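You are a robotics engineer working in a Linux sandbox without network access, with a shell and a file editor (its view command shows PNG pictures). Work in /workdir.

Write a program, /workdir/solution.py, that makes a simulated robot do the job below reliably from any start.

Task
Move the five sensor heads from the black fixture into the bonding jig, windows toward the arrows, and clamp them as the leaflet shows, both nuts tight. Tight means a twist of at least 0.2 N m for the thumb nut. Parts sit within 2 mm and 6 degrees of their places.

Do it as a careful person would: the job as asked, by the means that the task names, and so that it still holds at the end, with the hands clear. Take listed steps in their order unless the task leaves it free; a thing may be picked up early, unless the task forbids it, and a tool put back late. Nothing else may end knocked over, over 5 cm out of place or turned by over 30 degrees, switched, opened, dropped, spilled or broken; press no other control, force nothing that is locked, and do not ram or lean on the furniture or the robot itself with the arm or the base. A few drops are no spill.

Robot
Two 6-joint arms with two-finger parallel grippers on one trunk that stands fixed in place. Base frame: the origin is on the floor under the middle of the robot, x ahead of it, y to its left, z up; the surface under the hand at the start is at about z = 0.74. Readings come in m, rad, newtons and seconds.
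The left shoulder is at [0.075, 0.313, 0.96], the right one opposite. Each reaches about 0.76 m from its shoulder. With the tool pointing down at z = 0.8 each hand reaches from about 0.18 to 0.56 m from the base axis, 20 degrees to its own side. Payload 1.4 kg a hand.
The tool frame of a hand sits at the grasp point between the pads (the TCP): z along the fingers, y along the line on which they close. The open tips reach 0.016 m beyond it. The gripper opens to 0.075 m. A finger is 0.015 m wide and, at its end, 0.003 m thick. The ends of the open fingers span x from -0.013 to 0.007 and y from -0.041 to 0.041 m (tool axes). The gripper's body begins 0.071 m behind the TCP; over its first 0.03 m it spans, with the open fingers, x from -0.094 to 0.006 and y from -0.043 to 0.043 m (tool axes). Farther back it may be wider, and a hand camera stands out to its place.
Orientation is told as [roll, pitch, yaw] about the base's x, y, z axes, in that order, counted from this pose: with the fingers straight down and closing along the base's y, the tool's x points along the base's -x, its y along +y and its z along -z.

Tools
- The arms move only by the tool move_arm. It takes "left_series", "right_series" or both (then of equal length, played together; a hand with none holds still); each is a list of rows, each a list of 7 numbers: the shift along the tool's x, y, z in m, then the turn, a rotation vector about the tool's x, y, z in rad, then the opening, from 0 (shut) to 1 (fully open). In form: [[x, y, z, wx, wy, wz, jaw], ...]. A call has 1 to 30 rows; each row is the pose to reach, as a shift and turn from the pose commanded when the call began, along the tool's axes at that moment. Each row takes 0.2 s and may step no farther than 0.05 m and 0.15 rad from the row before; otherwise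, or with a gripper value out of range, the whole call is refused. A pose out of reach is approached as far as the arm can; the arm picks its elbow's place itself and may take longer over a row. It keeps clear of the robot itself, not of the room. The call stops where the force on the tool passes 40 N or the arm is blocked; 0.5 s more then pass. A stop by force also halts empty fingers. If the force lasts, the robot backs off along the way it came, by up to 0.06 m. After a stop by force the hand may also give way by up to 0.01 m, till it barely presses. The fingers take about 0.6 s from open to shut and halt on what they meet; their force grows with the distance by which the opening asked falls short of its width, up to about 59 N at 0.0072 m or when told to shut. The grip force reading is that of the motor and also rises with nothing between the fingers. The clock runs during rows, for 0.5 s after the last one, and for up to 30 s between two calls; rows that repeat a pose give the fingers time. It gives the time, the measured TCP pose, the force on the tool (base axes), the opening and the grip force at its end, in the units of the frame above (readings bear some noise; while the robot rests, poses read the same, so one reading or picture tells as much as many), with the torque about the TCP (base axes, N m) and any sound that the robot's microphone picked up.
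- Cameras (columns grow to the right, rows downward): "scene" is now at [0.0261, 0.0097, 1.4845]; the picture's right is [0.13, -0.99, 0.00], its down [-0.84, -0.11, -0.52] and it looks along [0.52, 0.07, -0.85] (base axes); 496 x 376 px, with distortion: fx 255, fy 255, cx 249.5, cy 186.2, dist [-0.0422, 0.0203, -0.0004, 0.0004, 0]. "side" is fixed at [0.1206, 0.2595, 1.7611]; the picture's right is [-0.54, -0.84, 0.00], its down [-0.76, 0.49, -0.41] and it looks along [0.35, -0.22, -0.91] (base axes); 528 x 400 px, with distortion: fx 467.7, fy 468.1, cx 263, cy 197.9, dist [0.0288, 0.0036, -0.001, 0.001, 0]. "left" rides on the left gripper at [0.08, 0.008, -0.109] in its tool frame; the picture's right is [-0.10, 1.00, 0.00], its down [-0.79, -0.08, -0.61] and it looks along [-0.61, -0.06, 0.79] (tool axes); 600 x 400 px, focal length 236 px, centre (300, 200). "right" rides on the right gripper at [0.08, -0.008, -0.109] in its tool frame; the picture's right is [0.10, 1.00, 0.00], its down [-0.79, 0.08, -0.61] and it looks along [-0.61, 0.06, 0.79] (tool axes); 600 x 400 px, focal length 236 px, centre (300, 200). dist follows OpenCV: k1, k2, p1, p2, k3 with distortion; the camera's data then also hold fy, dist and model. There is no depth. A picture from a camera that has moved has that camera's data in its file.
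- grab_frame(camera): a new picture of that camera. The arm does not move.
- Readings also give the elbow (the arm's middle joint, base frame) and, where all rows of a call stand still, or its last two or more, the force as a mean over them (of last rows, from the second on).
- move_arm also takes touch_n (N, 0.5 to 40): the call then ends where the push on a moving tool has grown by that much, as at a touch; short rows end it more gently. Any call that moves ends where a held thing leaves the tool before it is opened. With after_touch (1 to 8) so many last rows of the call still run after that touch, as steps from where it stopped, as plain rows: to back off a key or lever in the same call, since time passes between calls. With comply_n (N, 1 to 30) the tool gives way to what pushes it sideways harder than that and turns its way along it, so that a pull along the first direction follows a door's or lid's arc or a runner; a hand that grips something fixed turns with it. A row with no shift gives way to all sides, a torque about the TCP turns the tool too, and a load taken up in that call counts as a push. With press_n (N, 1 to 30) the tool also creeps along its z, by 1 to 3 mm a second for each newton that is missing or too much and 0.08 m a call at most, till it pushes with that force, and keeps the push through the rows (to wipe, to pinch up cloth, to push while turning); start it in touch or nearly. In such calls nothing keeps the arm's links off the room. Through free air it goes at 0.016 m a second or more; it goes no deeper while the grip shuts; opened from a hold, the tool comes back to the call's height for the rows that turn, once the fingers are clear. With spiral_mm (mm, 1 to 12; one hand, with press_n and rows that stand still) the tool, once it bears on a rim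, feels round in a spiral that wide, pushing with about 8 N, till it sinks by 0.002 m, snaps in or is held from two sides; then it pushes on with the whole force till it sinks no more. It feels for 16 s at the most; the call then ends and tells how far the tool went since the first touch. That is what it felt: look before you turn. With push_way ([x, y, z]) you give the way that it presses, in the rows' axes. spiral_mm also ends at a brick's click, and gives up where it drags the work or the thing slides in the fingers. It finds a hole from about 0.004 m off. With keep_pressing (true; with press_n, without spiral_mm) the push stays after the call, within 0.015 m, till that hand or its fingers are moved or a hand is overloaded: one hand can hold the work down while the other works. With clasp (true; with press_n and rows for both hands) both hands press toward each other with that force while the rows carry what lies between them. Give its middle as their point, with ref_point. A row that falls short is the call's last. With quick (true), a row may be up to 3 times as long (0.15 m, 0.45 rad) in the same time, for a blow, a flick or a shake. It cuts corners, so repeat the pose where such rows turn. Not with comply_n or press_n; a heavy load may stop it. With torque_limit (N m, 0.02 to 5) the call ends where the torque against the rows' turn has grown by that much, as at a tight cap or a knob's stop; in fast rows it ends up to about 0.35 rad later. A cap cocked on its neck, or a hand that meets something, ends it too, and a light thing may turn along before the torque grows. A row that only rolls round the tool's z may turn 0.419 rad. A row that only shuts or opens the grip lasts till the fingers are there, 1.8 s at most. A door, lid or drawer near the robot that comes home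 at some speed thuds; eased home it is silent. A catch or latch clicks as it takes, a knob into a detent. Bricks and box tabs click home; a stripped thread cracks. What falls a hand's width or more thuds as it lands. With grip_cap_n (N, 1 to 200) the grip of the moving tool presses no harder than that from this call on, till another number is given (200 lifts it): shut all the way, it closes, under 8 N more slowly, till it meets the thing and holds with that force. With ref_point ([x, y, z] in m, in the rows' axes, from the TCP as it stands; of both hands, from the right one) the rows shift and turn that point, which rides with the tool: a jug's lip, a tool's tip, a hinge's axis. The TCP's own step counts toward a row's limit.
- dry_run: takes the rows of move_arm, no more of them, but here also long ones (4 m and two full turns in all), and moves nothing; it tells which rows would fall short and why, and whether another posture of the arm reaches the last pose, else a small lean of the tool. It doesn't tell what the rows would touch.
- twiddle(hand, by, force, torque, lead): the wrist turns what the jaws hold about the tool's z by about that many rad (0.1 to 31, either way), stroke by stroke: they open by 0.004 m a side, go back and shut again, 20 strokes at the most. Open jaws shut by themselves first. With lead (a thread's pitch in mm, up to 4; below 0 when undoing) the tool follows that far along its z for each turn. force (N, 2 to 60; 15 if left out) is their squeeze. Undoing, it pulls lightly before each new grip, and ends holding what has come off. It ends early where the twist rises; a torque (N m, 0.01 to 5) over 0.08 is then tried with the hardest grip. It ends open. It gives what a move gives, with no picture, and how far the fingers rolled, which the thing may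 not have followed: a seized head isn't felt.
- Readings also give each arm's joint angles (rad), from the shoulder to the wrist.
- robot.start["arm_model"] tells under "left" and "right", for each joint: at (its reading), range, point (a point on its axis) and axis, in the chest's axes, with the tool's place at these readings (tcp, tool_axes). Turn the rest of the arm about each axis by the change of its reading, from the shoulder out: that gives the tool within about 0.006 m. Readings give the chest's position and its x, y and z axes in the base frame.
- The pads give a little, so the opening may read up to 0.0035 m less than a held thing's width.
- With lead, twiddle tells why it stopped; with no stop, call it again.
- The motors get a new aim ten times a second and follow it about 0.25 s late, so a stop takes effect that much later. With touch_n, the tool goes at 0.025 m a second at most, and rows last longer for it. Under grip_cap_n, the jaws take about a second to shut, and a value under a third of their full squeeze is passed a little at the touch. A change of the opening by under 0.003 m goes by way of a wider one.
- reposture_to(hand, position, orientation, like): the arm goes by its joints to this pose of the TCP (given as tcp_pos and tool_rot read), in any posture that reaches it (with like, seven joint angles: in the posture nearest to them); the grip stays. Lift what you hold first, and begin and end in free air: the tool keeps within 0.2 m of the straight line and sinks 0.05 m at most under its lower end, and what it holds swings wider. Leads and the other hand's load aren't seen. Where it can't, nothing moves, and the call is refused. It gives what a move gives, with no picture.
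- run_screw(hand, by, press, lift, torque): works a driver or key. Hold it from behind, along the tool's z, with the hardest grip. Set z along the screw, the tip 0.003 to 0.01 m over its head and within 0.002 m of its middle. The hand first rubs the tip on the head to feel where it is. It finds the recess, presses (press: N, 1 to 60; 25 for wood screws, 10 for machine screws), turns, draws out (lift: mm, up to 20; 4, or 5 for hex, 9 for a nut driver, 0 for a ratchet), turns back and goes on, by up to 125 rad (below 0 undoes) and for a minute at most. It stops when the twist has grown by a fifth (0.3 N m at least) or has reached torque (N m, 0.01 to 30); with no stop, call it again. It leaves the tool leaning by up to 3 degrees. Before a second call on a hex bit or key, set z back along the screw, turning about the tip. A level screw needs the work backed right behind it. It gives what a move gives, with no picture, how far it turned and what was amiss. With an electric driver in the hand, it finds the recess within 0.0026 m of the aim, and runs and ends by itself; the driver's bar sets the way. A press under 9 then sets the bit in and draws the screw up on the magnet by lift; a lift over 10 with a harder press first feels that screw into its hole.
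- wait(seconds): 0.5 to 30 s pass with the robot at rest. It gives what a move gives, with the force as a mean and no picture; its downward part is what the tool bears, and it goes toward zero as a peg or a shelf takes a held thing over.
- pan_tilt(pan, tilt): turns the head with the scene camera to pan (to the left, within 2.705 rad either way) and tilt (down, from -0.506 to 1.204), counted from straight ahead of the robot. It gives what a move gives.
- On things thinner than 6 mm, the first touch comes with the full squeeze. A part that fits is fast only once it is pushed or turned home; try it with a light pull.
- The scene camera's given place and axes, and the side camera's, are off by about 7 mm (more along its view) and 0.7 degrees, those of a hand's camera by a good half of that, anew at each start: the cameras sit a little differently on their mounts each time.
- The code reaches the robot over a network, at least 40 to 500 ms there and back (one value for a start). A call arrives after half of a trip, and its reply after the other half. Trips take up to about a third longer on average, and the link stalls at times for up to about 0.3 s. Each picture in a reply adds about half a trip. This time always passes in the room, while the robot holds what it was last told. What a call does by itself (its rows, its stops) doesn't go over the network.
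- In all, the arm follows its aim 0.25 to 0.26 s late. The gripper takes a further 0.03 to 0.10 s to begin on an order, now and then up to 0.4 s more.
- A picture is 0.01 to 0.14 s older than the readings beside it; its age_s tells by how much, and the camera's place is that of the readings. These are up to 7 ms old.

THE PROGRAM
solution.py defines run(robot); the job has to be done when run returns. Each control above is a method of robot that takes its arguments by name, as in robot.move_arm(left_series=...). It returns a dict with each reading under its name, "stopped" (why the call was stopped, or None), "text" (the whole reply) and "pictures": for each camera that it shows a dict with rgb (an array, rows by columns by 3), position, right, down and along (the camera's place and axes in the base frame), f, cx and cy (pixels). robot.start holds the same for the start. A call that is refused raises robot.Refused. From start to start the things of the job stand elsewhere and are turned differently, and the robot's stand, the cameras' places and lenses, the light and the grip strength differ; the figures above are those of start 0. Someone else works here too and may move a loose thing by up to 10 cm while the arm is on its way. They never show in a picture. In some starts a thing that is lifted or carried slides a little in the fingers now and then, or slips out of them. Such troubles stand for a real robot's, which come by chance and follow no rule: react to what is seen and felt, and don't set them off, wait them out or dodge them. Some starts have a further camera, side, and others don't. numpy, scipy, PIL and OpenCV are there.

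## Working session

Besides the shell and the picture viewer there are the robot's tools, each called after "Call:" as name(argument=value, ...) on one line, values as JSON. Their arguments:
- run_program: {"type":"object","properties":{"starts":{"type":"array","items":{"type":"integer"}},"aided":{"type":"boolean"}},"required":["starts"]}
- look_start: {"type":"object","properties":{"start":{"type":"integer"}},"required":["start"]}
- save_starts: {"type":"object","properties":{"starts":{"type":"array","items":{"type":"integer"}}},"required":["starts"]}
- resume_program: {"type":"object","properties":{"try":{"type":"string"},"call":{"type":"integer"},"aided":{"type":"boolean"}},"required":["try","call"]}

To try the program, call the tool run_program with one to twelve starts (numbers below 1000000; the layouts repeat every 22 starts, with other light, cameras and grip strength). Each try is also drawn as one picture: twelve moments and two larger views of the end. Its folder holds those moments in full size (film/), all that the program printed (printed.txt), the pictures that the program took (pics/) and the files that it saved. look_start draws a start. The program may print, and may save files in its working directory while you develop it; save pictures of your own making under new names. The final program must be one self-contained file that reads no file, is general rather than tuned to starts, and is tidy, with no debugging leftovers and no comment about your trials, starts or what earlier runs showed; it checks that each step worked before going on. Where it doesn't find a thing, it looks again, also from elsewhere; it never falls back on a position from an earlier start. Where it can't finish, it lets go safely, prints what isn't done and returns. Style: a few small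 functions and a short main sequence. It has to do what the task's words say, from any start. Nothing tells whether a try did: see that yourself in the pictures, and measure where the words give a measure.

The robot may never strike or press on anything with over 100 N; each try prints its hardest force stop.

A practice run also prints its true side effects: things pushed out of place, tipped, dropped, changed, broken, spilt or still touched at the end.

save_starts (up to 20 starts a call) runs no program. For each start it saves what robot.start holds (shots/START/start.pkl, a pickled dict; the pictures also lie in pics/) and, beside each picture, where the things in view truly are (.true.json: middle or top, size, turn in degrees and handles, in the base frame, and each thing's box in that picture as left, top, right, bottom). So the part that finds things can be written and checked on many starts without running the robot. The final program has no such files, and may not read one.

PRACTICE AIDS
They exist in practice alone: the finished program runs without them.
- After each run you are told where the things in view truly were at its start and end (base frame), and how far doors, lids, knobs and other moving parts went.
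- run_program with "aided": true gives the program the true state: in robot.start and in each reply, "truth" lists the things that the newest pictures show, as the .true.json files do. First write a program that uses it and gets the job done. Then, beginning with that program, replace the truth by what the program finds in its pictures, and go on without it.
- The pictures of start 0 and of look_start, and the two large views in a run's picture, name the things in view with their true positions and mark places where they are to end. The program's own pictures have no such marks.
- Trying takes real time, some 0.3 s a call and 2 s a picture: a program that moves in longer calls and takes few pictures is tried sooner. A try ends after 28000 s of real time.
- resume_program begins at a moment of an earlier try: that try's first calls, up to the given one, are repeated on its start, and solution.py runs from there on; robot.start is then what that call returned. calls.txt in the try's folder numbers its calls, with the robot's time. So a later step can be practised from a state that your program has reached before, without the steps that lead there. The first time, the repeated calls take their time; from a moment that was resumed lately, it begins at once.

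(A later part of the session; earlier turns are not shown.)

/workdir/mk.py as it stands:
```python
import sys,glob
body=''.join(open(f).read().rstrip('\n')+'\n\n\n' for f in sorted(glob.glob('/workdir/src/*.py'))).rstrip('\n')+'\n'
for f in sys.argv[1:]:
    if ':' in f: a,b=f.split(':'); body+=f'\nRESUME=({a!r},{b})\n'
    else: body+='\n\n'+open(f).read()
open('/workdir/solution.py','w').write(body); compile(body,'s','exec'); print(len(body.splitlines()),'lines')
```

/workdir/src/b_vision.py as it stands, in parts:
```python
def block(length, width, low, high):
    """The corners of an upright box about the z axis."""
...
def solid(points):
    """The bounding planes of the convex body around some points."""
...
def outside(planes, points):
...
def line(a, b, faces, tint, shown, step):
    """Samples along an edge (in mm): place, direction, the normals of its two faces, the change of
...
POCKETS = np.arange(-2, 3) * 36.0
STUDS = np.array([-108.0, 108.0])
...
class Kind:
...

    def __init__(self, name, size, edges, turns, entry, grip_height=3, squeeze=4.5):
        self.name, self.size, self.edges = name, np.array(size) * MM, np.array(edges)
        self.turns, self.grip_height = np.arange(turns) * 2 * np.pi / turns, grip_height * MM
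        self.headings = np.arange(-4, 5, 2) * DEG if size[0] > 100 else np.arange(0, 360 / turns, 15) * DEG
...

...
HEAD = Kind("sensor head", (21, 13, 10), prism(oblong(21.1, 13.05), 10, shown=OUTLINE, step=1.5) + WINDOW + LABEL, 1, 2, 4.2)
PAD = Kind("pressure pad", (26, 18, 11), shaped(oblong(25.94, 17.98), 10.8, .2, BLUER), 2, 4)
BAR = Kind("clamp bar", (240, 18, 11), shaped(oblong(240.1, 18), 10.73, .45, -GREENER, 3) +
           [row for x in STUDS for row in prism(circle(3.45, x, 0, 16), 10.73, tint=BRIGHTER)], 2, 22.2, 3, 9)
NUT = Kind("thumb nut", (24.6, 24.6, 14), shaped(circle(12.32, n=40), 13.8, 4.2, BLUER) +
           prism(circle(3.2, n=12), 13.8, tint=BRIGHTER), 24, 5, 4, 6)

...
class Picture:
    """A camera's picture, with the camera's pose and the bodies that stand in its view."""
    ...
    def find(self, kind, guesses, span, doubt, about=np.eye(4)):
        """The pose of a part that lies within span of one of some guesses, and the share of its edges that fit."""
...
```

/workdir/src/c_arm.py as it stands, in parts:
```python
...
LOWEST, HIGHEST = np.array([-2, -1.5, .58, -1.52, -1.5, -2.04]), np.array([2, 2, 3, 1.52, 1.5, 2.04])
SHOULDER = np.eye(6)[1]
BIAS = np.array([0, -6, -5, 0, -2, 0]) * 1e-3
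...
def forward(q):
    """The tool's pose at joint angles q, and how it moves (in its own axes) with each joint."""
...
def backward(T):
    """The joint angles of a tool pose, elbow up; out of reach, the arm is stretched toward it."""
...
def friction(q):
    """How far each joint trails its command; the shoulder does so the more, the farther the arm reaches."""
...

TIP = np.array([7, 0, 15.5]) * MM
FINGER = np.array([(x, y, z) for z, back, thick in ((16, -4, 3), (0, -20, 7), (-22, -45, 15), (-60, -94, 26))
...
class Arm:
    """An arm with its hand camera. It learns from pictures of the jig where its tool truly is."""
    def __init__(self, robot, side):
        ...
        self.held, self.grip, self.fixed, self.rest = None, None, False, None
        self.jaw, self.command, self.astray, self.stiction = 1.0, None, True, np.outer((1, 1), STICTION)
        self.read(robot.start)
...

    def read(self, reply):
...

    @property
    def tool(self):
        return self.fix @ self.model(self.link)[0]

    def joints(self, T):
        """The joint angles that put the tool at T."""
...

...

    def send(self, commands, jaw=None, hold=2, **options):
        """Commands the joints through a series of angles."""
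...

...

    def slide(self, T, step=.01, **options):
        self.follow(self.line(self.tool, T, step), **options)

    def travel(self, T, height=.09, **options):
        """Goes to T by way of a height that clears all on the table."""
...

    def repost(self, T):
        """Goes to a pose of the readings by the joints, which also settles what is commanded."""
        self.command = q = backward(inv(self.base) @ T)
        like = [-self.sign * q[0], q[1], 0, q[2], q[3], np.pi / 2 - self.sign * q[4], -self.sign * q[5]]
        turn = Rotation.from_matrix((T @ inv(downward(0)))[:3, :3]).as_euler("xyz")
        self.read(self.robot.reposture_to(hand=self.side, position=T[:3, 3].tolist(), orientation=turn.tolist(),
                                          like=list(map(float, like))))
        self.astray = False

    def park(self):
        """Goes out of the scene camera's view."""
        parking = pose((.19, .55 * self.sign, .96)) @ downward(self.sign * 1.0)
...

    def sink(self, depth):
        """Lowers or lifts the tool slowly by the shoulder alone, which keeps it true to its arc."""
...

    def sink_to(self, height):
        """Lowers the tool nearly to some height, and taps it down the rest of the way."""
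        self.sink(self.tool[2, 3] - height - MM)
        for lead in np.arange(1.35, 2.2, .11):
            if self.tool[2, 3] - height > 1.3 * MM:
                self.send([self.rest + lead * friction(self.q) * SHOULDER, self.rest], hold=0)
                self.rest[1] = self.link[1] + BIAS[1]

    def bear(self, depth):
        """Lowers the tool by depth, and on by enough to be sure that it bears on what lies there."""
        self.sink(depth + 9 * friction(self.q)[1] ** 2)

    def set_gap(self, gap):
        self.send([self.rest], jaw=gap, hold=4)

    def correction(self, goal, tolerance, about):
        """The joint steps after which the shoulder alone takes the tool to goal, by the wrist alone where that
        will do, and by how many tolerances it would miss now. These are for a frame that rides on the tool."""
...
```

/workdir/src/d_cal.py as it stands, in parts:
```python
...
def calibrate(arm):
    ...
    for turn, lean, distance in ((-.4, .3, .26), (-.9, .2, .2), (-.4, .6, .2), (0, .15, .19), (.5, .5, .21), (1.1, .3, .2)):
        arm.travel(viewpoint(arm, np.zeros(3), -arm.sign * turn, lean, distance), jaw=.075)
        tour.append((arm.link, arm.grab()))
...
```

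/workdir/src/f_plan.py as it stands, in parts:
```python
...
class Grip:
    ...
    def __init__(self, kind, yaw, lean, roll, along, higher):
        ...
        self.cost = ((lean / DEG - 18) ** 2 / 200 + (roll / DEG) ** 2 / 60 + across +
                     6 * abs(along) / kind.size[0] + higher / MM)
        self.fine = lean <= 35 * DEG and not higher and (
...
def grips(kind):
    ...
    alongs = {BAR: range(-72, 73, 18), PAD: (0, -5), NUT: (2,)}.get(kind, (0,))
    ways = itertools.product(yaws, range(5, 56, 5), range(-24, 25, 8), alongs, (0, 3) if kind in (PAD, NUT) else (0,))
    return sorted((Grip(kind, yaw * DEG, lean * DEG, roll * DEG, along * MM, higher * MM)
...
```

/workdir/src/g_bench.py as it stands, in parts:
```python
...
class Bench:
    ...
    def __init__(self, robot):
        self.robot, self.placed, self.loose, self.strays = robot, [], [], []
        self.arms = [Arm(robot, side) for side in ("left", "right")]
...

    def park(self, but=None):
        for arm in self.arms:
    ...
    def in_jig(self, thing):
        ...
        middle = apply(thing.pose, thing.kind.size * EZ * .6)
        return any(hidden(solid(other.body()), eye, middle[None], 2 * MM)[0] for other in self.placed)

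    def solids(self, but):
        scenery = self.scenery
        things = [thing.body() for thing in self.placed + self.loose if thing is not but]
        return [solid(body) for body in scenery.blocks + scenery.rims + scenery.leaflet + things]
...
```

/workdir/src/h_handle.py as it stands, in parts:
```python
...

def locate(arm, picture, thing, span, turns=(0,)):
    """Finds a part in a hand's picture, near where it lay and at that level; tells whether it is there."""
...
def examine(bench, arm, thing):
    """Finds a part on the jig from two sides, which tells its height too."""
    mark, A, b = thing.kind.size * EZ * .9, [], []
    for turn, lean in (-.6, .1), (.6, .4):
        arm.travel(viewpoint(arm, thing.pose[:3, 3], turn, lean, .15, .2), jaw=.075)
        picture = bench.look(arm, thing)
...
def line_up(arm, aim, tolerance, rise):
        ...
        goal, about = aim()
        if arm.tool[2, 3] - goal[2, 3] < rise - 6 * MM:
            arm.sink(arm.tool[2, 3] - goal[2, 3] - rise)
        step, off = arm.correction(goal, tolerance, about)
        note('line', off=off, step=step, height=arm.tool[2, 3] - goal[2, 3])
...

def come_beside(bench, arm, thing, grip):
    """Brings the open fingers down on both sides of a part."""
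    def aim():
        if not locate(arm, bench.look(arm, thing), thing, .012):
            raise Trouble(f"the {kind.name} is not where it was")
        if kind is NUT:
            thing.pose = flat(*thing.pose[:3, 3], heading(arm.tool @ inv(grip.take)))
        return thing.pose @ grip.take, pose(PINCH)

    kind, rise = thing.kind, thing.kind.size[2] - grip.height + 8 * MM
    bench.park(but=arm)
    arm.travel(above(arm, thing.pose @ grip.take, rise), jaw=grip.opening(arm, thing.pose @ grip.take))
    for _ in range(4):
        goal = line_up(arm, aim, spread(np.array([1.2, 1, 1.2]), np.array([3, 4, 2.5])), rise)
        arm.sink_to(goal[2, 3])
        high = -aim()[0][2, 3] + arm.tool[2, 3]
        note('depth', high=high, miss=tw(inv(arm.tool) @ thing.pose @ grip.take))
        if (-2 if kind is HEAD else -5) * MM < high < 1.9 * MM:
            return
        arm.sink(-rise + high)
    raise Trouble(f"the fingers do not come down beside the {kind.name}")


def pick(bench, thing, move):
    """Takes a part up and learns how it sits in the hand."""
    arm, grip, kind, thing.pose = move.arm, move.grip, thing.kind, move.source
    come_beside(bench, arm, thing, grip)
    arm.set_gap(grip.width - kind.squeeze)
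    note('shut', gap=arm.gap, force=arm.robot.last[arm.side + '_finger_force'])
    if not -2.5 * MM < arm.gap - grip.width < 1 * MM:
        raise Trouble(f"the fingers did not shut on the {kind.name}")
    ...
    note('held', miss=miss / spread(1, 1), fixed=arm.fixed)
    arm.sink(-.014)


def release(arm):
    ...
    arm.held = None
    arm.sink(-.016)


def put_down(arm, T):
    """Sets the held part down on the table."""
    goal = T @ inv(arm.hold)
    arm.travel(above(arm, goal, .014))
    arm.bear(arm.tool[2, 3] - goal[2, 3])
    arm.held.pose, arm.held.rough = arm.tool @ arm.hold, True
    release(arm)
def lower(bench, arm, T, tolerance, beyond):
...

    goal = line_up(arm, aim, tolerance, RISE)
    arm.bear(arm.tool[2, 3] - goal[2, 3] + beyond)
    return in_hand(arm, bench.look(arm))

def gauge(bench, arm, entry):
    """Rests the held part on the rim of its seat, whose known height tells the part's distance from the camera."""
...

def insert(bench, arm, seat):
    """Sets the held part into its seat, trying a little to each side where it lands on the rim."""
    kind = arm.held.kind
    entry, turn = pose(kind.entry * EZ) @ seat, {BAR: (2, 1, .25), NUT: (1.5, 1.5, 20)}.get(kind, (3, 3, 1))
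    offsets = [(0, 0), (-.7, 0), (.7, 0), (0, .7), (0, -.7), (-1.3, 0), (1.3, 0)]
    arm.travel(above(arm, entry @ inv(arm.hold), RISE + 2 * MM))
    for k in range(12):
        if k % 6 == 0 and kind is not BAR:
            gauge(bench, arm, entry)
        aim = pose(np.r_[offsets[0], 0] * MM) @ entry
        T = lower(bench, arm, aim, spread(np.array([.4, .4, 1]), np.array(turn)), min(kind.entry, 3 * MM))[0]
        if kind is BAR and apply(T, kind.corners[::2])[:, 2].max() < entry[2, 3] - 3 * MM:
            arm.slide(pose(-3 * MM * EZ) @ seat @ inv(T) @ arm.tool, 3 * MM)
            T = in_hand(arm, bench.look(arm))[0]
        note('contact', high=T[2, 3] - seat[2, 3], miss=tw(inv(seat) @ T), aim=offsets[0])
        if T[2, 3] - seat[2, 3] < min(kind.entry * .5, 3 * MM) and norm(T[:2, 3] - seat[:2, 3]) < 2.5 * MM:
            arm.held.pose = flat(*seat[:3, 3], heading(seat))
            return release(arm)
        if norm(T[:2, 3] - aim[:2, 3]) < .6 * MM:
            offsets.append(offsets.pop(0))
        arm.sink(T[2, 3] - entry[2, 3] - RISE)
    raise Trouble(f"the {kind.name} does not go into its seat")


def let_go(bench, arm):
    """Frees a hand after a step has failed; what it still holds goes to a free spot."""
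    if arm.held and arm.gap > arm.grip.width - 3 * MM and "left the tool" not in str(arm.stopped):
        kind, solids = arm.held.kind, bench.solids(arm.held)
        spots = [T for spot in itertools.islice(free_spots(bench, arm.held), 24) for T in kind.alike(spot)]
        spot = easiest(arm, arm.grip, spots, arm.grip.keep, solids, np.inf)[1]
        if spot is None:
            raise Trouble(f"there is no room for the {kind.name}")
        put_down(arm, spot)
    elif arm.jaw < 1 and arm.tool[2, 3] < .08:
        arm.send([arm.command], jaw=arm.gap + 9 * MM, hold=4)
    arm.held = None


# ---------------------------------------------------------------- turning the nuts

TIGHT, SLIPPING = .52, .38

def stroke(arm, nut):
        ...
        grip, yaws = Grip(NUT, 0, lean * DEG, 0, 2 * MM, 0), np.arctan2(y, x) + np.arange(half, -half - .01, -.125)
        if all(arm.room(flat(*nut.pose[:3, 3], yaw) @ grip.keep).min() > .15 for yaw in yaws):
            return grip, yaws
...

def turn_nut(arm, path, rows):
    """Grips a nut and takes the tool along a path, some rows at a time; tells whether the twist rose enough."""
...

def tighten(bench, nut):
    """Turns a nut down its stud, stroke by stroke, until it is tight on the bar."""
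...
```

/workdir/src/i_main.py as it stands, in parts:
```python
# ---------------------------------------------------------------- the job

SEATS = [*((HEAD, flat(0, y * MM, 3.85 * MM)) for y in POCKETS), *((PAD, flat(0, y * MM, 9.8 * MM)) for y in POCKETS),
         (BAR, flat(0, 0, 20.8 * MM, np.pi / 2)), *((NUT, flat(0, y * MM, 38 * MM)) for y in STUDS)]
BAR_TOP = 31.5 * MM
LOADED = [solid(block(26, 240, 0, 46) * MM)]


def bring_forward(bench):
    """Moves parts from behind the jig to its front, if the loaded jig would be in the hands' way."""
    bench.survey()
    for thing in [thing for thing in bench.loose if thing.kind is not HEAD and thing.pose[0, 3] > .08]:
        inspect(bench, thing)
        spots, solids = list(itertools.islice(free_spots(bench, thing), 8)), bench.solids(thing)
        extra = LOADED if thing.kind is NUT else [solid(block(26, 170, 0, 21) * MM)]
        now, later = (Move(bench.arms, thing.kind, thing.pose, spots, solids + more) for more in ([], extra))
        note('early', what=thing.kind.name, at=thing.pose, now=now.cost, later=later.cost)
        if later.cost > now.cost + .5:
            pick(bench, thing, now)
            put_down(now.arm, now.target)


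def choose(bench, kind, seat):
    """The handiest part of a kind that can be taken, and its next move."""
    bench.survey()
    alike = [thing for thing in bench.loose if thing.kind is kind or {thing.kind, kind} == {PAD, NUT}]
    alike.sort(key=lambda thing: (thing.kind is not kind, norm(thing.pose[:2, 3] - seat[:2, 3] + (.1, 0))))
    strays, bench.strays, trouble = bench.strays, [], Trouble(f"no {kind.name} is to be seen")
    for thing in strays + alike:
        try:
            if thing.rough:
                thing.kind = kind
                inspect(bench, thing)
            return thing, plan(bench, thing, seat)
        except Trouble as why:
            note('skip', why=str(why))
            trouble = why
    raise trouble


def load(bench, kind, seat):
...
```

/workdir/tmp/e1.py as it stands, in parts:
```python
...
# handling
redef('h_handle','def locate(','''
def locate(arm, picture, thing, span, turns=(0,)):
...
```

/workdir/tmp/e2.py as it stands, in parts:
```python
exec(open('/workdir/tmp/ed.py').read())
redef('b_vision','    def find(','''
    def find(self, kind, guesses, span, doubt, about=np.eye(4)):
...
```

```bash
cd /workdir; rm -rf tmp/src_029; cp -r src tmp/src_029; cat > tmp/e30.py <<'E'
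exec(open('/workdir/tmp/ed.py').read())
redef('c_arm','    def send(','''
    def send(self, commands, jaw=None, after=0, hold=2):
        """Commands the joints through a series of angles, and the jaws to a new gap after some of them."""
        series = [np.r_[self.command, self.jaw]]
        for k, q in enumerate(np.clip(commands, LOWEST, HIGHEST)):
            before, gap = series[-1][:6], self.jaw if jaw is None or k < after else jaw
            step = twist(inv(forward(before)[0]) @ forward(q)[0])
            rows = max(norm(step[:3]) / .046, norm(step[3:]) / .14, np.abs(q - before).max() / .15)
            series += [np.r_[row, gap] for row in np.linspace(before, q, 2 + int(rows))[1:]]
        series = series[1:] + series[-1:] * hold
        for part in np.array_split(series, 1 + len(series) // 22):
            origin = inv(forward(self.command)[0])
            rows = [[*twist(origin @ forward(row[:6])[0]).tolist(), min(1.0, float(row[6]) / OPEN)] for row in part]
            reply = self.robot.move_arm(**{self.side + "_series": rows})
            self.command, self.jaw = part[-1, :6], part[-1, 6]
            self.read(reply)
            if self.stopped:
                self.command, self.rest, self.astray = self.q, self.q.copy(), True
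                raise Trouble(f"the {self.side} arm stopped: {self.stopped}")
''')
sub('c_arm','self.jaw, self.command, self.astray, self.stiction = 1.0,','self.jaw, self.command, self.astray, self.stiction = OPEN,')
sub('c_arm','TIP = np.array','OPEN = .075\nTIP = np.array')
redef('c_arm','    def travel(','''
    def travel(self, T, height=.09, jaw=None):
        """Goes to T by way of a height that clears all on the table; only there do the jaws change."""
        stops = [self.tool, *(pose((0, 0, max(0, height - X[2, 3]))) @ X for X in (self.tool, T)), T]
        up, over, down = (self.line(a, b, step) for a, b, step in zip(stops, stops[1:], (.02, .035, .012)))
        self.follow(up + over + down, jaw=jaw, after=len(up) + 1, hold=3)
''')
redef('c_arm','    def slide(','''
    def slide(self, T, step):
        self.follow(self.line(self.tool, T, step))
''')
redef('c_arm','    def repost(','''
    def repost(self, T):
        """Goes to a pose of the readings by the joints, which also settles what is commanded."""
        q = backward(inv(self.base) @ T)
        like = [-self.sign * q[0], q[1], 0, q[2], q[3], np.pi / 2 - self.sign * q[4], -self.sign * q[5]]
        turn = Rotation.from_matrix((T @ inv(downward(0)))[:3, :3]).as_euler("xyz")
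        reply = self.robot.reposture_to(hand=self.side, position=T[:3, 3].tolist(), orientation=turn.tolist(),
                                        like=list(map(float, like)))
        self.command, self.astray = q, False
        self.read(reply)
''')
redef('c_arm','    def sink(','''
    def sink(self, depth, command=None):
        """Lowers or lifts the tool slowly by the shoulder alone, which keeps it true to its arc.
        It starts from rest, or goes on from a command that already leads the shoulder."""
        step = self.swing(self.link, self.tool[2, 3] - depth)[1] - self.link[1]
        if command is None:
            command = self.rest + np.sign(step) * friction(self.q) * SHOULDER
        self.send(np.linspace(command, command + step * SHOULDER, 2 + int(abs(step) / .007))[1:])
        self.rest[1] = self.link[1] + BIAS[1]
''')
redef('c_arm','    def sink_to(','''
    def sink_to(self, height):
        """Lowers the tool nearly to some height, and in short steps the rest of the way."""
        self.sink(self.tool[2, 3] - height - MM)
        for _ in range(5):
            if self.tool[2, 3] - height > 1.2 * MM:
                self.sink(min(self.tool[2, 3] - height, 2.5 * MM), self.command)

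    def lift(self, height):
        """Lifts the tool by about some height, or more."""
        goal = self.tool[2, 3] + height
        for command in None, self, self:
            if command is None or goal - self.tool[2, 3] > 2.5 * MM:
                self.sink(self.tool[2, 3] - goal, command and self.command)
''')
sub('c_arm','''        for command in None, self, self:
            if command is None or goal - self.tool[2, 3] > 2.5 * MM:
                self.sink(self.tool[2, 3] - goal, command and self.command)
''','''        self.sink(-height)
        for _ in range(2):
            if goal - self.tool[2, 3] > 2.5 * MM:
                self.sink(self.tool[2, 3] - goal, self.command)
''')
redef('c_arm','    def set_gap(','''
    def set_gap(self, gap):
        """Eases off any push, then opens or shuts the jaws."""
        self.send([self.rest] * 4, jaw=gap, after=3, hold=4)
''')
sub('d_cal','jaw=.075','jaw=OPEN'); sub('h_handle','jaw=.075','jaw=OPEN',0)
# vision
sub('b_vision','''    def __init__(self, name, size, edges, turns, entry, grip_height=3, squeeze=4.5):
        self.name, self.size, self.edges = name, np.array(size) * MM, np.array(edges)
''','''    def __init__(self, name, size, edges, turns, entry, grip_height=3, squeeze=4.5, likeness=.55):
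        self.name, self.size, self.edges, self.likeness = name, np.array(size) * MM, np.array(edges), likeness
''')
sub('b_vision','24, 5, 4, 6)','24, 5, 4, 6, .38)')
# plan
sub('f_plan','''6 * abs(along) / kind.size[0] + higher / MM)''','''6 * abs(along) / kind.size[0] + (max(0, abs(along) - .05) / .012) ** 2 + higher / MM)
        self.carry = .09 + abs(along)''')
sub('f_plan','range(-24, 25, 8), alongs','range(-32, 33, 8), alongs')
# bench
sub('g_bench','self.robot, self.placed, self.loose, self.strays = robot, [], [], []','self.robot, self.seated, self.loose, self.strays = robot, {}, [], []')
sub('g_bench','for other in self.placed)','for other in self.seated.values())')
sub('g_bench','self.placed + self.loose','[*self.seated.values(), *self.loose]',0)
# handling
redef('h_handle','def locate(','''
def locate(arm, picture, thing, span, turns=(0,), doubt=None):
    """Finds a part in a hand's picture, near where it lay and at that level; tells whether it is there."""
    doubt = doubt or (span / 4 / MM, span / 4 / MM, .1 if arm.fixed else .6)
    guesses = [thing.pose @ pose(turn=turn * EZ) for turn in turns]
    T, share = picture.find(thing.kind, guesses, span, spread(np.array(doubt), np.array([.05, .05, 10])))
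    note('locate', kind=thing.kind.name, T=T, before=thing.pose, share=share, cam=picture.camera)
    if share > thing.kind.likeness:
        lift = pose((thing.pose[2, 3] - T[2, 3]) * EZ)
        thing.pose, thing.rough, arm.fix = lift @ T, False, lift @ arm.fix
    return share > thing.kind.likeness
''')
sub('h_handle','''        if arm.tool[2, 3] - goal[2, 3] < rise - 6 * MM:
            arm.sink(arm.tool[2, 3] - goal[2, 3] - rise)
''','''        if arm.tool[2, 3] - goal[2, 3] < rise - 6 * MM:
            arm.lift(goal[2, 3] + rise - arm.tool[2, 3])
''')
redef('h_handle','def come_beside(','''
def come_beside(bench, arm, thing, grip):
    """Brings the open fingers down on both sides of a part."""
    def sight():
        picture = bench.look(arm, thing)
        found = locate(arm, picture, thing, .012, doubt=(1.5, 1.5, .2) if arm.fixed else None)
        if kind is NUT:
            thing.pose = flat(*thing.pose[:3, 3], heading(arm.tool @ inv(grip.take)))
        return found

    def aim():
        if not sight():
            raise Trouble(f"the {kind.name} is not where it was")
        return thing.pose @ grip.take, pose(PINCH)

    kind, rise = thing.kind, thing.kind.size[2] - grip.height + 8 * MM
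    bench.park(but=arm)
    arm.travel(above(arm, thing.pose @ grip.take, rise), jaw=grip.opening(arm, thing.pose @ grip.take))
    for _ in range(4):
        goal = line_up(arm, aim, spread(np.array([1.2, 1, 1.2]), np.array([3, 4, 2.5])), rise)
        arm.sink_to(goal[2, 3])
        if not sight() and grip.lean < 45 * DEG:
            raise Trouble(f"the {kind.name} is not between the fingers")
        high = (arm.tool - thing.pose @ grip.take)[2, 3]
        note('depth', high=high, miss=tw(inv(arm.tool) @ thing.pose @ grip.take))
        if (-2.5 if kind is HEAD else -5) * MM < high < 1.9 * MM:
            return
        arm.lift(rise - high)
    raise Trouble(f"the fingers do not come down beside the {kind.name}")
''')
sub('h_handle','''    arm.sink(-.014)
''','''    arm.lift(.014)
''')
sub('h_handle','''    arm.sink(-.016)
''','''    arm.lift(.016)


def hover(arm, T, height=None):
    """Carries the held part to a little above T."""
    arm.travel(above(arm, T @ inv(arm.hold), RISE + 3 * MM), height or arm.grip.carry)
''')
sub('h_handle','''    goal = T @ inv(arm.hold)
    arm.travel(above(arm, goal, .014))
    arm.bear(arm.tool[2, 3] - goal[2, 3])
''','''    hover(arm, T)
    arm.bear((arm.tool - T @ inv(arm.hold))[2, 3])
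''')
sub('h_handle','''    goal = line_up(arm, aim, tolerance, RISE)
''','''    if norm((arm.tool @ arm.hold - T)[:2, 3]) > .02:
        hover(arm, T, .05)
    goal = line_up(arm, aim, tolerance, RISE)
''')
redef('h_handle','def gauge(','''
def gauging_spot(bench, arm, entry):
    """Where the held part can be rested on the jig beside its seat. A pad goes on the plate, lest it tip its head."""
    spots = [pose((x, 0, -entry[2, 3])) @ entry for x in (-.036, .036) if arm.held.kind is PAD]
    spot = easiest(arm, arm.grip, spots, arm.grip.keep, bench.solids(arm.held), np.inf)[1]
    return pose(4.5 * MM * EY) @ entry if spot is None else spot


def gauge(bench, arm, spot):
    """Rests the held part on a spot whose known height tells the part's distance from the camera."""
    for _ in range(3):
        T, ray = lower(bench, arm, spot, spread(np.array([1.5, 1.5 if spot[2, 3] < MM else 1, 1]), 3), 0)
        high = (T[2, 3] + apply(T, arm.held.kind.corners)[:, 2].min()) / 2 - spot[2, 3]
        note('gauge', high=high, miss=tw(inv(spot) @ T))
        if high > 5 * MM:
            break
        arm.hold = inv(arm.tool) @ pose(-ray * high / ray[2]) @ T
        arm.lift(RISE)
        if abs(high) < 2 * MM:
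            return
    raise Trouble(f"the {arm.held.kind.name} does not come to rest on the jig")
''')
redef('h_handle','def insert(','''
def insert(bench, arm, seat):
    """Sets the held part into its seat, trying a little to each side where it lands on the rim."""
    kind, odd = arm.held.kind, 0
    entry, turn = pose(kind.entry * EZ) @ seat, {BAR: (2, 1, .25), NUT: (1.5, 1.5, 20)}.get(kind, (3, 3, 1))
    offsets = [(0, 0), (-.7, 0), (.7, 0), (0, .7), (0, -.7), (-1.3, 0), (1.3, 0)]
    spot = entry if kind is BAR else gauging_spot(bench, arm, entry)
    hover(arm, spot)
    for k in range(12):
        if k % 6 == 0 and kind is not BAR:
            gauge(bench, arm, spot)
        aim = pose(np.r_[offsets[0], 0] * MM) @ entry
        T = lower(bench, arm, aim, spread(np.array([.4, .4, 1]), np.array(turn)), min(kind.entry, 3 * MM))[0]
        if kind is BAR and apply(T, kind.corners[::2])[:, 2].max() < entry[2, 3] - 3 * MM:
            arm.slide(pose(-3 * MM * EZ) @ seat @ inv(T) @ arm.tool, 3 * MM)
            T = in_hand(arm, bench.look(arm))[0]
        high = T[2, 3] - seat[2, 3]
        note('contact', high=high, miss=tw(inv(seat) @ T), aim=offsets[0])
        if -3 * MM < high < min(kind.entry * .5, 3 * MM) and norm(T[:2, 3] - seat[:2, 3]) < 2.5 * MM:
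            arm.held.pose = flat(*seat[:3, 3], heading(seat))
            return release(arm)
        if norm(T[:2, 3] - aim[:2, 3]) < .6 * MM:
            offsets.append(offsets.pop(0))
        arm.lift(kind.entry + RISE - high)
        odd += kind is PAD and not -3 * MM < high < kind.entry + 1.3 * MM
        if odd > 1:
            break
    raise Trouble(f"the {kind.name} does not go into its seat")
''')
redef('h_handle','def let_go(','''
def let_go(bench, arm):
    """Frees a hand after a step has failed; what it still holds goes to a free spot."""
    if arm.held and abs(arm.gap - arm.grip.width) < 3 * MM and arm.jaw < arm.gap - MM:
        kind, solids = arm.held.kind, bench.solids(arm.held)
        spots = [T for spot in itertools.islice(free_spots(bench, arm.held), 24) for T in kind.alike(spot)]
        spot = easiest(arm, arm.grip, spots, arm.grip.keep, solids, np.inf)[1]
        if spot is None:
            raise Trouble(f"there is no room for the {kind.name}")
        put_down(arm, spot)
    elif arm.jaw < arm.gap - MM and arm.tool[2, 3] < .08:
        arm.set_gap(arm.gap + 9 * MM)
    arm.held = None
''')
sub('h_handle','''TIGHT, SLIPPING = .52, .38''','''BAR_TOP = 31.5 * MM
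SLIPPING, TIGHT, JAMMED = .38, .52, .8''')
sub('h_handle','''if all(arm.room(flat(*nut.pose[:3, 3], yaw) @ grip.keep).min() > .15 for yaw in yaws):''',
 '''if all((arm.room(flat(*nut.pose[:3, 3], yaw) @ grip.keep) > (.15, .15, .2, .15, .15, .15)).all() for yaw in yaws):''')
redef('h_handle','def turn_nut(','''
def turn_nut(arm, path, down):
    """Grips a nut and takes the tool along a path, in short parts once the nut is down on the bar.
    Tells whether the twist rose enough, or rose until the fingers slipped."""
    arm.set_gap(0)
    peak, rows = 0, 2 if down else 12
    for k in range(1, len(path), rows):
        arm.follow([arm.joints(T) for T in path[k:k + rows]])
        note('twist', torque=arm.torque, gap=arm.gap, lag=(arm.command - arm.q) * 1000)
        if arm.torque > (TIGHT if down else JAMMED) or down and peak > max(arm.torque, SLIPPING):
            return True
        peak = max(peak, arm.torque)
    return False
''')
redef('h_handle','def tighten(','''
def turn_down(bench, nut, tight):
    """Turns a nut down its stud, stroke by stroke, until it nearly meets the bar or until it is tight on it."""
    arm, stud = bench.nearest(nut), np.array([0, np.sign(nut.pose[1, 3]) * STUDS[1] * MM])
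    examine(bench, arm, nut)
    grip, yaws = stroke(arm, nut)
    nut.pose, lead = flat(*stud, nut.pose[2, 3], yaws[0]), np.zeros(3)
    come_beside(bench, arm, nut, grip)
    follow_nut(bench, arm, nut, stud)
    for _ in range(int(70 / np.ptp(yaws))):
        path = [flat(*nut.pose[:3, 3] - 1.5 * MM * EZ, yaw) @ grip.keep for yaw in yaws]
        done = not tight and nut.pose[2, 3] < BAR_TOP + .9 * MM or turn_nut(arm, path, nut.pose[2, 3] < BAR_TOP + 1.7 * MM)
        arm.set_gap(grip.width + 11 * MM)
        if done:
            break
        arm.follow([arm.joints(pose(lead + 1.5 * MM * EZ) @ T) for T in path[-2::-1]])
        follow_nut(bench, arm, nut, stud)
        miss = (flat(*nut.pose[:3, 3], yaws[0]) @ grip.keep - arm.tool)[:3, 3]
        lead = np.clip(lead + .7 * miss, -6 * MM, 6 * MM)
        note('stroke', z=nut.pose[2, 3] * 1000, miss=miss * 1000, fixed=arm.fixed)
    arm.lift(.018)
    examine(bench, arm, nut)
    note('tight', T=nut.pose, done=done, tight=tight)
    if not done or nut.pose[2, 3] > BAR_TOP + 1.6 * MM:
        raise Trouble("the thumb nut does not come down on the bar")
''')
sub('h_handle','''    mark, A, b = thing.kind.size * EZ * .9, [], []
''','''    mark, A, b = thing.kind.size * EZ * .9, [], []
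    bench.park(but=arm)
''')
open('/workdir/src/i_main.py','w').write('''# ---------------------------------------------------------------- the job

SEATS = [*((HEAD, flat(0, y * MM, 3.85 * MM)) for y in POCKETS), *((PAD, flat(0, y * MM, 9.8 * MM)) for y in POCKETS),
         (BAR, flat(0, 0, 20.8 * MM, np.pi / 2)), *((NUT, flat(0, y * MM, 38 * MM)) for y in STUDS)]
BAR_SEAT, NUT_SEATS = 10, (11, 12)


def bring_forward(bench):
    """Moves the bar from behind the jig to its front, and what else the loaded jig would bar the way to."""
    bench.survey()
    for thing in [thing for thing in bench.loose if thing.kind is not HEAD and thing.pose[0, 3] > .08]:
        inspect(bench, thing)
        spots, solids = list(itertools.islice(free_spots(bench, thing), 8)), bench.solids(thing)
        load = block(26, 240, 0, 46) if thing.kind is NUT else block(26, 170, 0, 21)
        now, later = (Move(bench.arms, thing.kind, thing.pose, spots, solids + more) for more in ([], [solid(load * MM)]))
        note('early', what=thing.kind.name, at=thing.pose, now=now.cost, later=later.cost)
        if now.arm and (thing.kind is BAR or later.cost > now.cost + .5):
            note('plan', move=now, thing=thing)
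            pick(bench, thing, now)
            put_down(now.arm, now.target)


def choose(bench, kind, seat):
    """The handiest part of a kind that can be taken, and its next move."""
    bench.survey()
    alike = [thing for thing in bench.loose if thing.kind is kind or {thing.kind, kind} == {PAD, NUT}]
    alike.sort(key=lambda thing: (thing.kind is not kind, norm(thing.pose[:2, 3] - seat[:2, 3] + (.1, 0))))
    trouble = Trouble(f"no {kind.name} is to be seen")
    for thing in [thing for thing in bench.strays if thing.kind is kind] + alike:
        try:
            if thing in bench.strays:
                bench.strays.remove(thing)
                examine(bench, bench.nearest(thing), thing)
            else:
                thing.kind = kind
                inspect(bench, thing)
            return thing, plan(bench, thing, seat)
        except Trouble as why:
            note('skip', why=str(why))
            trouble = why
    raise trouble


def check(bench, k):
    """Looks whether the part in a seat sits right; if not, the seat counts as empty again."""
    (kind, seat), thing = SEATS[k], bench.seated.pop(k)
    examine(bench, bench.nearest(thing), thing)
    miss, turn = (thing.pose - seat)[:3, 3], wrapped(heading(thing.pose) - heading(seat), 2 * np.pi / len(kind.turns))
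    aside, high, turned = {BAR: (4, 1.5, 2), NUT: (4, 3, 180)}.get(kind, (1.7, .9, 4.5))
    note('seated', what=kind.name, miss=miss * 1000, turn=turn / DEG)
    if norm(miss[:2]) < aside * MM and miss[2] < high * MM and abs(turn) < turned * DEG:
        bench.seated[k] = thing
    else:
        bench.strays.append(thing)
        note('trouble', why=f'MISPLACED {k} {miss * 1000} {turn / DEG:.0f}')


def review(bench):
    """Checks the heads and pads that nothing lies on."""
    for k in [k for k in bench.seated if k < BAR_SEAT and min(k + 5, BAR_SEAT) not in bench.seated]:
        check(bench, k)


def load(bench, k):
    """Brings a part to its seat, by way of a free spot if need be, and sees that it sits there."""
    kind, seat = SEATS[k]
    thing, move = choose(bench, kind, seat)
    note('plan', move=move, thing=thing)
    pick(bench, thing, move)
    if move.target[2, 3] < 0:
        return put_down(move.arm, move.target)
    head = (bench.seated[k - 5].pose - seat)[:2, 3] if kind is PAD else np.zeros(2)
    insert(bench, move.arm, flat(*.7 * head, 0) @ move.target)
    bench.seated[k] = thing
    check(bench, k)


def attempt(bench, step, *args):
    """Frees the hands and takes a step; tells whether it worked."""
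    try:
        for arm in bench.arms:
            let_go(bench, arm)
        step(bench, *args)
        note('mark', bench=bench)
        return True
    except (Trouble, bench.robot.Refused) as trouble:
        note('trouble', why=str(trouble)[:90])
        bench.troubles.append(trouble)
        return False


def persist(bench, step, *args):
    return any(attempt(bench, step, *args) for _ in range(5))


def fill(bench, count):
    """Loads parts until the first count seats are taken; after a mishap it checks those already in the jig."""
    failures = np.zeros(count)
    while empty := [k for k in range(count) if k not in bench.seated]:
        failures[empty[0]] += 1
        if failures.max() > 9:
            raise Trouble(f"no {SEATS[empty[0]][0].name} comes to its seat")
        if not attempt(bench, load, empty[0]):
            persist(bench, review)


def clamp(bench):
    """Runs one nut down to the bar, so that the bar stays level; then tightens the other, and the first."""
    first, second = (bench.seated[k] for k in NUT_SEATS)
    for nut, tight in (first, False), (second, True), (first, True):
        if not persist(bench, turn_down, nut, tight):
            raise Trouble("a thumb nut is not tight")


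def run(robot):
    bench = None
    try:
        bench = Bench(robot)
        persist(bench, bring_forward)
        for _ in range(3):
            fill(bench, BAR_SEAT)
            if persist(bench, review) and len(bench.seated) >= BAR_SEAT:
                break
        fill(bench, len(SEATS))
        clamp(bench)
        print("Done: five sensor heads are clamped in the jig, and both nuts are tight.")
    except (Trouble, robot.Refused) as trouble:
        missing = [kind.name for k, (kind, _) in enumerate(SEATS) if not bench or k not in bench.seated]
        counts = "".join(f"{missing.count(name)} x {name} not in place; " for name in dict.fromkeys(missing))
        print(f"Not done ({trouble}): {counts}the nuts are not both tight.")
    if bench:
        persist(bench, Bench.park)
''')
sub('g_bench','self.robot, self.seated, self.loose, self.strays = robot, {}, [], []','self.robot, self.seated, self.loose, self.strays = robot, {}, [], []')
sub('i_main','''        bench.troubles.append(trouble)
''','')
sub('i_main','except (Trouble, bench.robot.Refused) as trouble:','except (Trouble, bench.robot.Refused) as trouble:')
sub('g_bench','[*self.seated.values(), *self.loose]','self.things',0)
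sub('g_bench','''    def park(self, but=None):''','''    @property
    def things(self):
        return [*self.seated.values(), *self.loose]

    def park(self, but=None):''')
E
python3 tmp/e30.py && cat > harness.py <<'E'
# ======== development harness
import pickle, time as _time, traceback
np.set_printoptions(precision=2, suppress=True, linewidth=200)
LOG=[]
RESUME=globals().get('RESUME')
def note(tag,**k):
    if tag=='mark': return mark(k['bench'])
    if tag=='trouble': print('T',Spy.n,k['why'][:70])
    if tag=='plan':
        m,t=k['move'],k['thing']; g=m.grip
        k=dict(what=t.kind.name,at=t.pose,arm=m.arm.side,grip='y%.0f l%.0f r%.0f a%.0f'%(g.yaw/DEG,g.lean/DEG,g.roll/DEG,g.along*1000),to=m.target,cost=m.cost)
    LOG.append(dict(tag=tag,n=Spy.n,**k))
def tw(T): return twist(T)/spread(1,1)
class _P(pickle.Pickler):
    def persistent_id(s,o):
        if isinstance(o,Kind): return 'kind:'+o.name
        if isinstance(o,Spy): return 'robot:'
        if isinstance(o,type) and globals().get(o.__name__) is o and o.__name__ not in ('Rotation','ConvexHull'): return 'class:'+o.__name__
def mark(*state):
    with open(f'state_{Spy.n}.pkl','wb') as f: _P(f).dump(state)
def restore(robot):
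    class U(pickle.Unpickler):
        def persistent_load(s,p):
            a,b=p.split(':')
            return robot if a=='robot' else globals()[b] if a=='class' else {k.name:k for k in (HEAD,PAD,BAR,NUT)}[b]
    Spy.n=RESUME[1]
    return U(open(f'/workdir/runs/{RESUME[0]}/state_{RESUME[1]}.pkl','rb')).load()
if RESUME:
    def _init(s,robot): s.__dict__.update(restore(robot)[0].__dict__)
    Bench.__init__=_init
    bring_forward=lambda bench: None
class Spy:
    n=0
    def __init__(s,r): s.r=r; s.start=r.start; s.Refused=r.Refused; s.last=r.start; s.truth=r.start.get('truth'); LOG.append(dict(tag='start',n=0,r=r.start))
    def __getattr__(s,name):
        def f(**k):
            r=getattr(s.r,name)(**k); Spy.n+=1
            if 'time' in r: s.last=r
            if r.get('truth'): s.truth=r['truth']
            keep={a:b for a,b in r.items()}
            if r.get('pictures'): keep['pictures']={c:{**p,'rgb':cv2.imencode('.png',p['rgb'])[1]} for c,p in r['pictures'].items()}
            LOG.append(dict(tag='call',n=Spy.n,name=name,args=k,r=keep))
            return r
        return f
_run=run
def run(robot):
    try: _run(Spy(robot))
    except Exception: print(traceback.format_exc()[-700:])
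    finally: pickle.dump(LOG,open('log.pkl','wb'))
E
python3 mk.py harness.py; grep -n "placed\|\.jaw" src/*.py | grep -v displaced; cat tmp/s4.py
```

```text
1431 lines
src/c_arm.py:83:        self.jaw, self.command, self.astray, self.stiction = OPEN, None, True, np.outer((1, 1), STICTION)
src/c_arm.py:151:        series = [np.r_[self.command, self.jaw]]
src/c_arm.py:153:            before, gap = series[-1][:6], self.jaw if jaw is None or k < after else jaw
src/c_arm.py:162:            self.command, self.jaw = part[-1, :6], part[-1, 6]
src/h_handle.py:218:    if arm.held and abs(arm.gap - arm.grip.width) < 3 * MM and arm.jaw < arm.gap - MM:
src/h_handle.py:225:    elif arm.jaw < arm.gap - MM and arm.tool[2, 3] < .08:
exec(open('dv.py').read())
D=pickle.load(open('tmp/D.pkl','rb')); K={k.name:k for k in(HEAD,PAD,NUT,BAR)}
class R0: pass
LOADED=[block(26,170,0,21)*MM,block(18,240,0,32)*MM,*((block(25,25,0,46)+(0,y,0))*MM for y in STUDS)]
def best(arms,t,solids):
    b=(30,None,None)
    for g in GRIPS[t.kind]:
        for a in arms:
            if g.cost<b[0]:
                c,T=easiest(a,g,t.kind.alike(t.pose),g.take,solids,b[0]-g.cost)
                if T is not None: b=(c+g.cost,a,g)
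    return b
f=lambda b:'NONE' if b[1] is None else '%.0f %s l%d r%d y%d a%d h%d'%(b[0],b[1].side[0],round(b[2].lean/DEG),round(b[2].roll/DEG),round(b[2].yaw/DEG),round(b[2].along*1000),round(b[2].height*1000))
for s,d in D.items():
    r=R0(); r.start=d['start']; arms=[Arm(r,x) for x in('left','right')]
    for a in arms: a.root=inv(d['jig'])@a.base
    v=TopView(Picture(d['scene'],d['cam'])); sc=Scenery(v)
    things=[Thing(K[t['name']],inv(d['jig'])@flat(*t['centre'][:2],t['centre'][2]-t['size'][2]/2,t['yaw']*DEG),False) for t in d['truth'] if t['name'] in K]
    out=[]
    for t in things:
        if t.kind is HEAD and t.pose[2,3]>.01: continue
        solids=[solid(b) for b in [*sc.blocks,*sc.rims,*sc.leaflet,*(u.body() for u in things if u is not t)]]
        b0=best(arms,t,solids); b1=best(arms,t,solids+[solid(x) for x in LOADED[:1 if t.kind is not NUT else 4]])
        name=f"{t.kind.name[-3:]}({t.pose[0,3]*1000:.0f},{t.pose[1,3]*1000:.0f})"
        if b1[0]>4.5 or b1[0]>b0[0]+1: out.append(f'{name} {f(b0)}'+(f' -> {f(b1)}' if b1[0]>b0[0]+.3 else ''))
    st=[]
    for y in STUDS:
        a=min(arms,key=lambda a:norm(a.root[:2,3]-(0,y*MM))); x,v=(0,y*MM)-a.root[:2,3]; rad=np.arctan2(v,x); row=[]
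        for lean in (20,30):
            g=Grip(NUT,0,lean*DEG,0,.002,0); ok=[u for u in np.arange(0,1.51,.1) if all(a.room(flat(0,y*MM,.038,rad+k*w)@g.keep).min()>.12 for k in(-1,1) for w in np.linspace(0,u,4))]
            row.append(round(max(ok,default=-1),1))
        st.append('%.2f:%s/%s'%(np.hypot(x,v),*row))
    print(s-22,*st,'|',' | '.join(out))
```

```bash
cd /workdir; cat > tmp/e31.py <<'E'
exec(open('/workdir/tmp/ed.py').read())
sub('i_main','''    (kind, seat), thing = SEATS[k], bench.seated.pop(k)
''','''    (kind, seat), thing = SEATS[k], bench.seated.pop(k)
    bench.strays.append(thing)
''')
sub('i_main','''        bench.seated[k] = thing
    else:
        bench.strays.append(thing)
        note('trouble', why=f'MISPLACED {k} {miss * 1000} {turn / DEG:.0f}')
''','''        bench.seated[k] = bench.strays.pop()
    note('trouble' if k not in bench.seated else 'fine', why=f'MISPLACED {k} {miss * 1000} {turn / DEG:.0f}')
''')
redef('i_main','def review(','''
def review(bench):
    """Checks the heads and pads that nothing lies on."""
    for k, thing in list(bench.seated.items()):
        over = apply(thing.pose, (thing.kind.size[2] + 3 * MM) * EZ)
        if k < BAR_SEAT and all(outside(solid(other.body()), over) > 2 * MM for other in bench.on_jig):
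            check(bench, k)
''')
sub('g_bench','''    def things(self):
        return [*self.seated.values(), *self.loose]
''','''    def on_jig(self):
        return [*self.seated.values(), *self.strays]
''')
sub('g_bench','self.things','self.on_jig + self.loose',0)
sub('g_bench','for other in self.seated.values())','for other in self.on_jig)')
E
python3 tmp/e31.py; cat > tmp/s5.py <<'E'
exec(open('dv.py').read())
D=pickle.load(open('tmp/D.pkl','rb')); K={k.name:k for k in(HEAD,PAD,NUT,BAR)}
class R0: pass
f=lambda m:'NONE' if m.arm is None else '%.1f %s l%d r%d a%d J3 %.2f to(%.0f,%.0f)'%(m.cost,m.arm.side[0],round(m.grip.lean/DEG),round(m.grip.roll/DEG),round(m.grip.along*1000),m.arm.room(m.source@m.grip.take)[2]+.58,*m.target[:2,3]*1000)
for s,d in D.items():
    r=R0(); r.start=d['start']; b=Bench.__new__(Bench); b.arms=[Arm(r,x) for x in('left','right')]; b.seated={}; b.strays=[]
    for a in b.arms: a.root=inv(d['jig'])@a.base
    b.scenery=Scenery(TopView(Picture(d['scene'],d['cam'])))
    b.loose=[Thing(K[t['name']],inv(d['jig'])@flat(*t['centre'][:2],t['centre'][2]-t['size'][2]/2,t['yaw']*DEG),False) for t in d['truth'] if t['name'] in K]
    t=[t for t in b.loose if t.kind is BAR][0]; t0=time.time()
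    spots=list(itertools.islice(free_spots(b,t),8)); m=Move(b.arms,BAR,t.pose,spots,b.solids(t))
    out='%d bar(%.0f,%.0f,%.0f°) spots %d: %s'%(s-22,*t.pose[:2,3]*1000,heading(t.pose)/DEG%180,len(spots),f(m))
    if t.pose[0,3]>.08 and m.arm: t.pose=m.target; out+=' EARLY'
    try: out+=' | '+f(plan(b,t,SEATS[10][1]))
    except Trouble as e: out+=' | '+str(e)
    out+=' | head spots %d'%len(list(free_spots(b,[t for t in b.loose if t.kind is PAD][0])))
    print(out,'%.0fs'%(time.time()-t0))
E
python3 tmp/s5.py
```

```text
0 bar(125,263,75°) spots 8: 6.0 l l20 r-16 a0 J3 1.09 to(-190,0) EARLY | 1.2 l l20 r0 a-36 J3 1.44 to(0,0) | head spots 140 1s
1 bar(98,38,95°) spots 8: 11.0 l l40 r16 a-54 J3 0.87 to(-190,40) EARLY | 4.2 l l35 r0 a-54 J3 1.19 to(0,0) | head spots 150 5s
2 bar(-136,223,88°) spots 8: 0.4 l l20 r0 a0 J3 1.37 to(-100,-160) | 1.4 l l20 r0 a-36 J3 1.39 to(0,0) | head spots 145 0s
3 bar(93,-35,97°) spots 8: 5.7 l l35 r8 a-54 J3 0.88 to(-220,0) EARLY | 1.3 r l20 r0 a-36 J3 1.41 to(0,0) | head spots 141 1s
4 bar(79,-88,89°) spots 8: 3.5 l l30 r8 a0 J3 0.91 to(-190,40) | 3.6 l l25 r8 a-36 J3 0.94 to(0,0) | head spots 141 2s
5 bar(123,134,116°) spots 8: 2.5 l l30 r8 a0 J3 1.03 to(-190,-40) EARLY | 1.1 l l20 r0 a-36 J3 1.41 to(0,0) | head spots 142 0s
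6 bar(175,282,29°) spots 8: 2.3 l l30 r0 a-54 J3 1.06 to(-130,-160) EARLY | 1.1 l l20 r0 a-36 J3 1.47 to(0,0) | head spots 160 0s
7 bar(-164,-84,91°) spots 8: 0.1 l l20 r0 a0 J3 1.18 to(-190,40) | 1.2 r l20 r0 a-36 J3 1.31 to(0,0) | head spots 164 0s
8 bar(82,134,87°) spots 8: 8.2 l l25 r16 a0 J3 0.82 to(-190,0) EARLY | 4.2 l l35 r0 a-54 J3 1.28 to(0,0) | head spots 149 4s
9 bar(-118,83,85°) spots 8: 0.2 l l20 r0 a0 J3 1.59 to(-130,-80) | 1.2 l l20 r0 a-36 J3 1.55 to(0,0) | head spots 180 0s
10 bar(81,-13,83°) spots 8: 2.7 r l30 r-8 a0 J3 0.99 to(-160,120) EARLY | 1.1 r l20 r0 a-36 J3 1.77 to(0,0) | head spots 122 0s
11 bar(141,-61,96°) spots 8: 11.2 l l40 r16 a-54 J3 0.84 to(-160,-40) EARLY | 1.1 l l20 r0 a-36 J3 1.51 to(0,0) | head spots 145 1s
12 bar(131,-32,93°) spots 8: 9.8 l l35 r16 a-54 J3 0.89 to(-220,-40) EARLY | 1.1 l l20 r0 a-36 J3 1.38 to(0,0) | head spots 160 1s
13 bar(117,112,69°) spots 8: 5.1 l l30 r-8 a0 J3 0.79 to(-220,-120) EARLY | 1.1 l l20 r0 a-36 J3 1.42 to(0,0) | head spots 170 1s
14 bar(141,57,100°) spots 8: 7.2 l l40 r8 a-54 J3 0.84 to(-190,-120) EARLY | 1.1 l l20 r0 a-36 J3 1.70 to(0,0) | head spots 126 1s
15 bar(-122,183,55°) spots 8: 0.2 l l20 r0 a0 J3 1.64 to(-220,-80) | 3.0 l l30 r0 a-36 J3 1.54 to(0,0) | head spots 133 0s
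16 bar(-198,88,76°) spots 8: 0.0 r l20 r0 a0 J3 1.62 to(-190,40) | 1.2 r l20 r0 a-36 J3 1.77 to(0,0) | head spots 139 0s
17 bar(110,92,83°) spots 8: 6.2 l l20 r16 a0 J3 1.02 to(-190,0) EARLY | 1.1 l l20 r0 a-36 J3 1.29 to(0,0) | head spots 149 1s
18 bar(133,95,77°) spots 8: 12.1 r l45 r-16 a-54 J3 0.86 to(-190,40) EARLY | 1.3 r l20 r0 a-36 J3 1.65 to(0,0) | head spots 142 1s
19 bar(139,-109,87°) spots 8: 8.4 r l30 r-16 a-36 J3 0.90 to(-190,80) EARLY | 1.2 r l20 r0 a-36 J3 1.75 to(0,0) | head spots 109 1s
20 bar(110,67,99°) spots 8: 3.6 l l30 r8 a-18 J3 0.93 to(-160,-40) EARLY | 1.1 l l20 r0 a-36 J3 1.51 to(0,0) | head spots 146 0s
21 bar(107,52,86°) spots 8: 6.4 l l25 r16 a0 J3 1.01 to(-130,-120) EARLY | 1.1 l l20 r0 a-36 J3 1.66 to(0,0) | head spots 168 1s
```

```bash
cd /workdir; python3 mk.py harness.py; python3 -m pyflakes solution.py 2>&1 | head
```

```text
1432 lines
python3.13: No module named pyflakes
```

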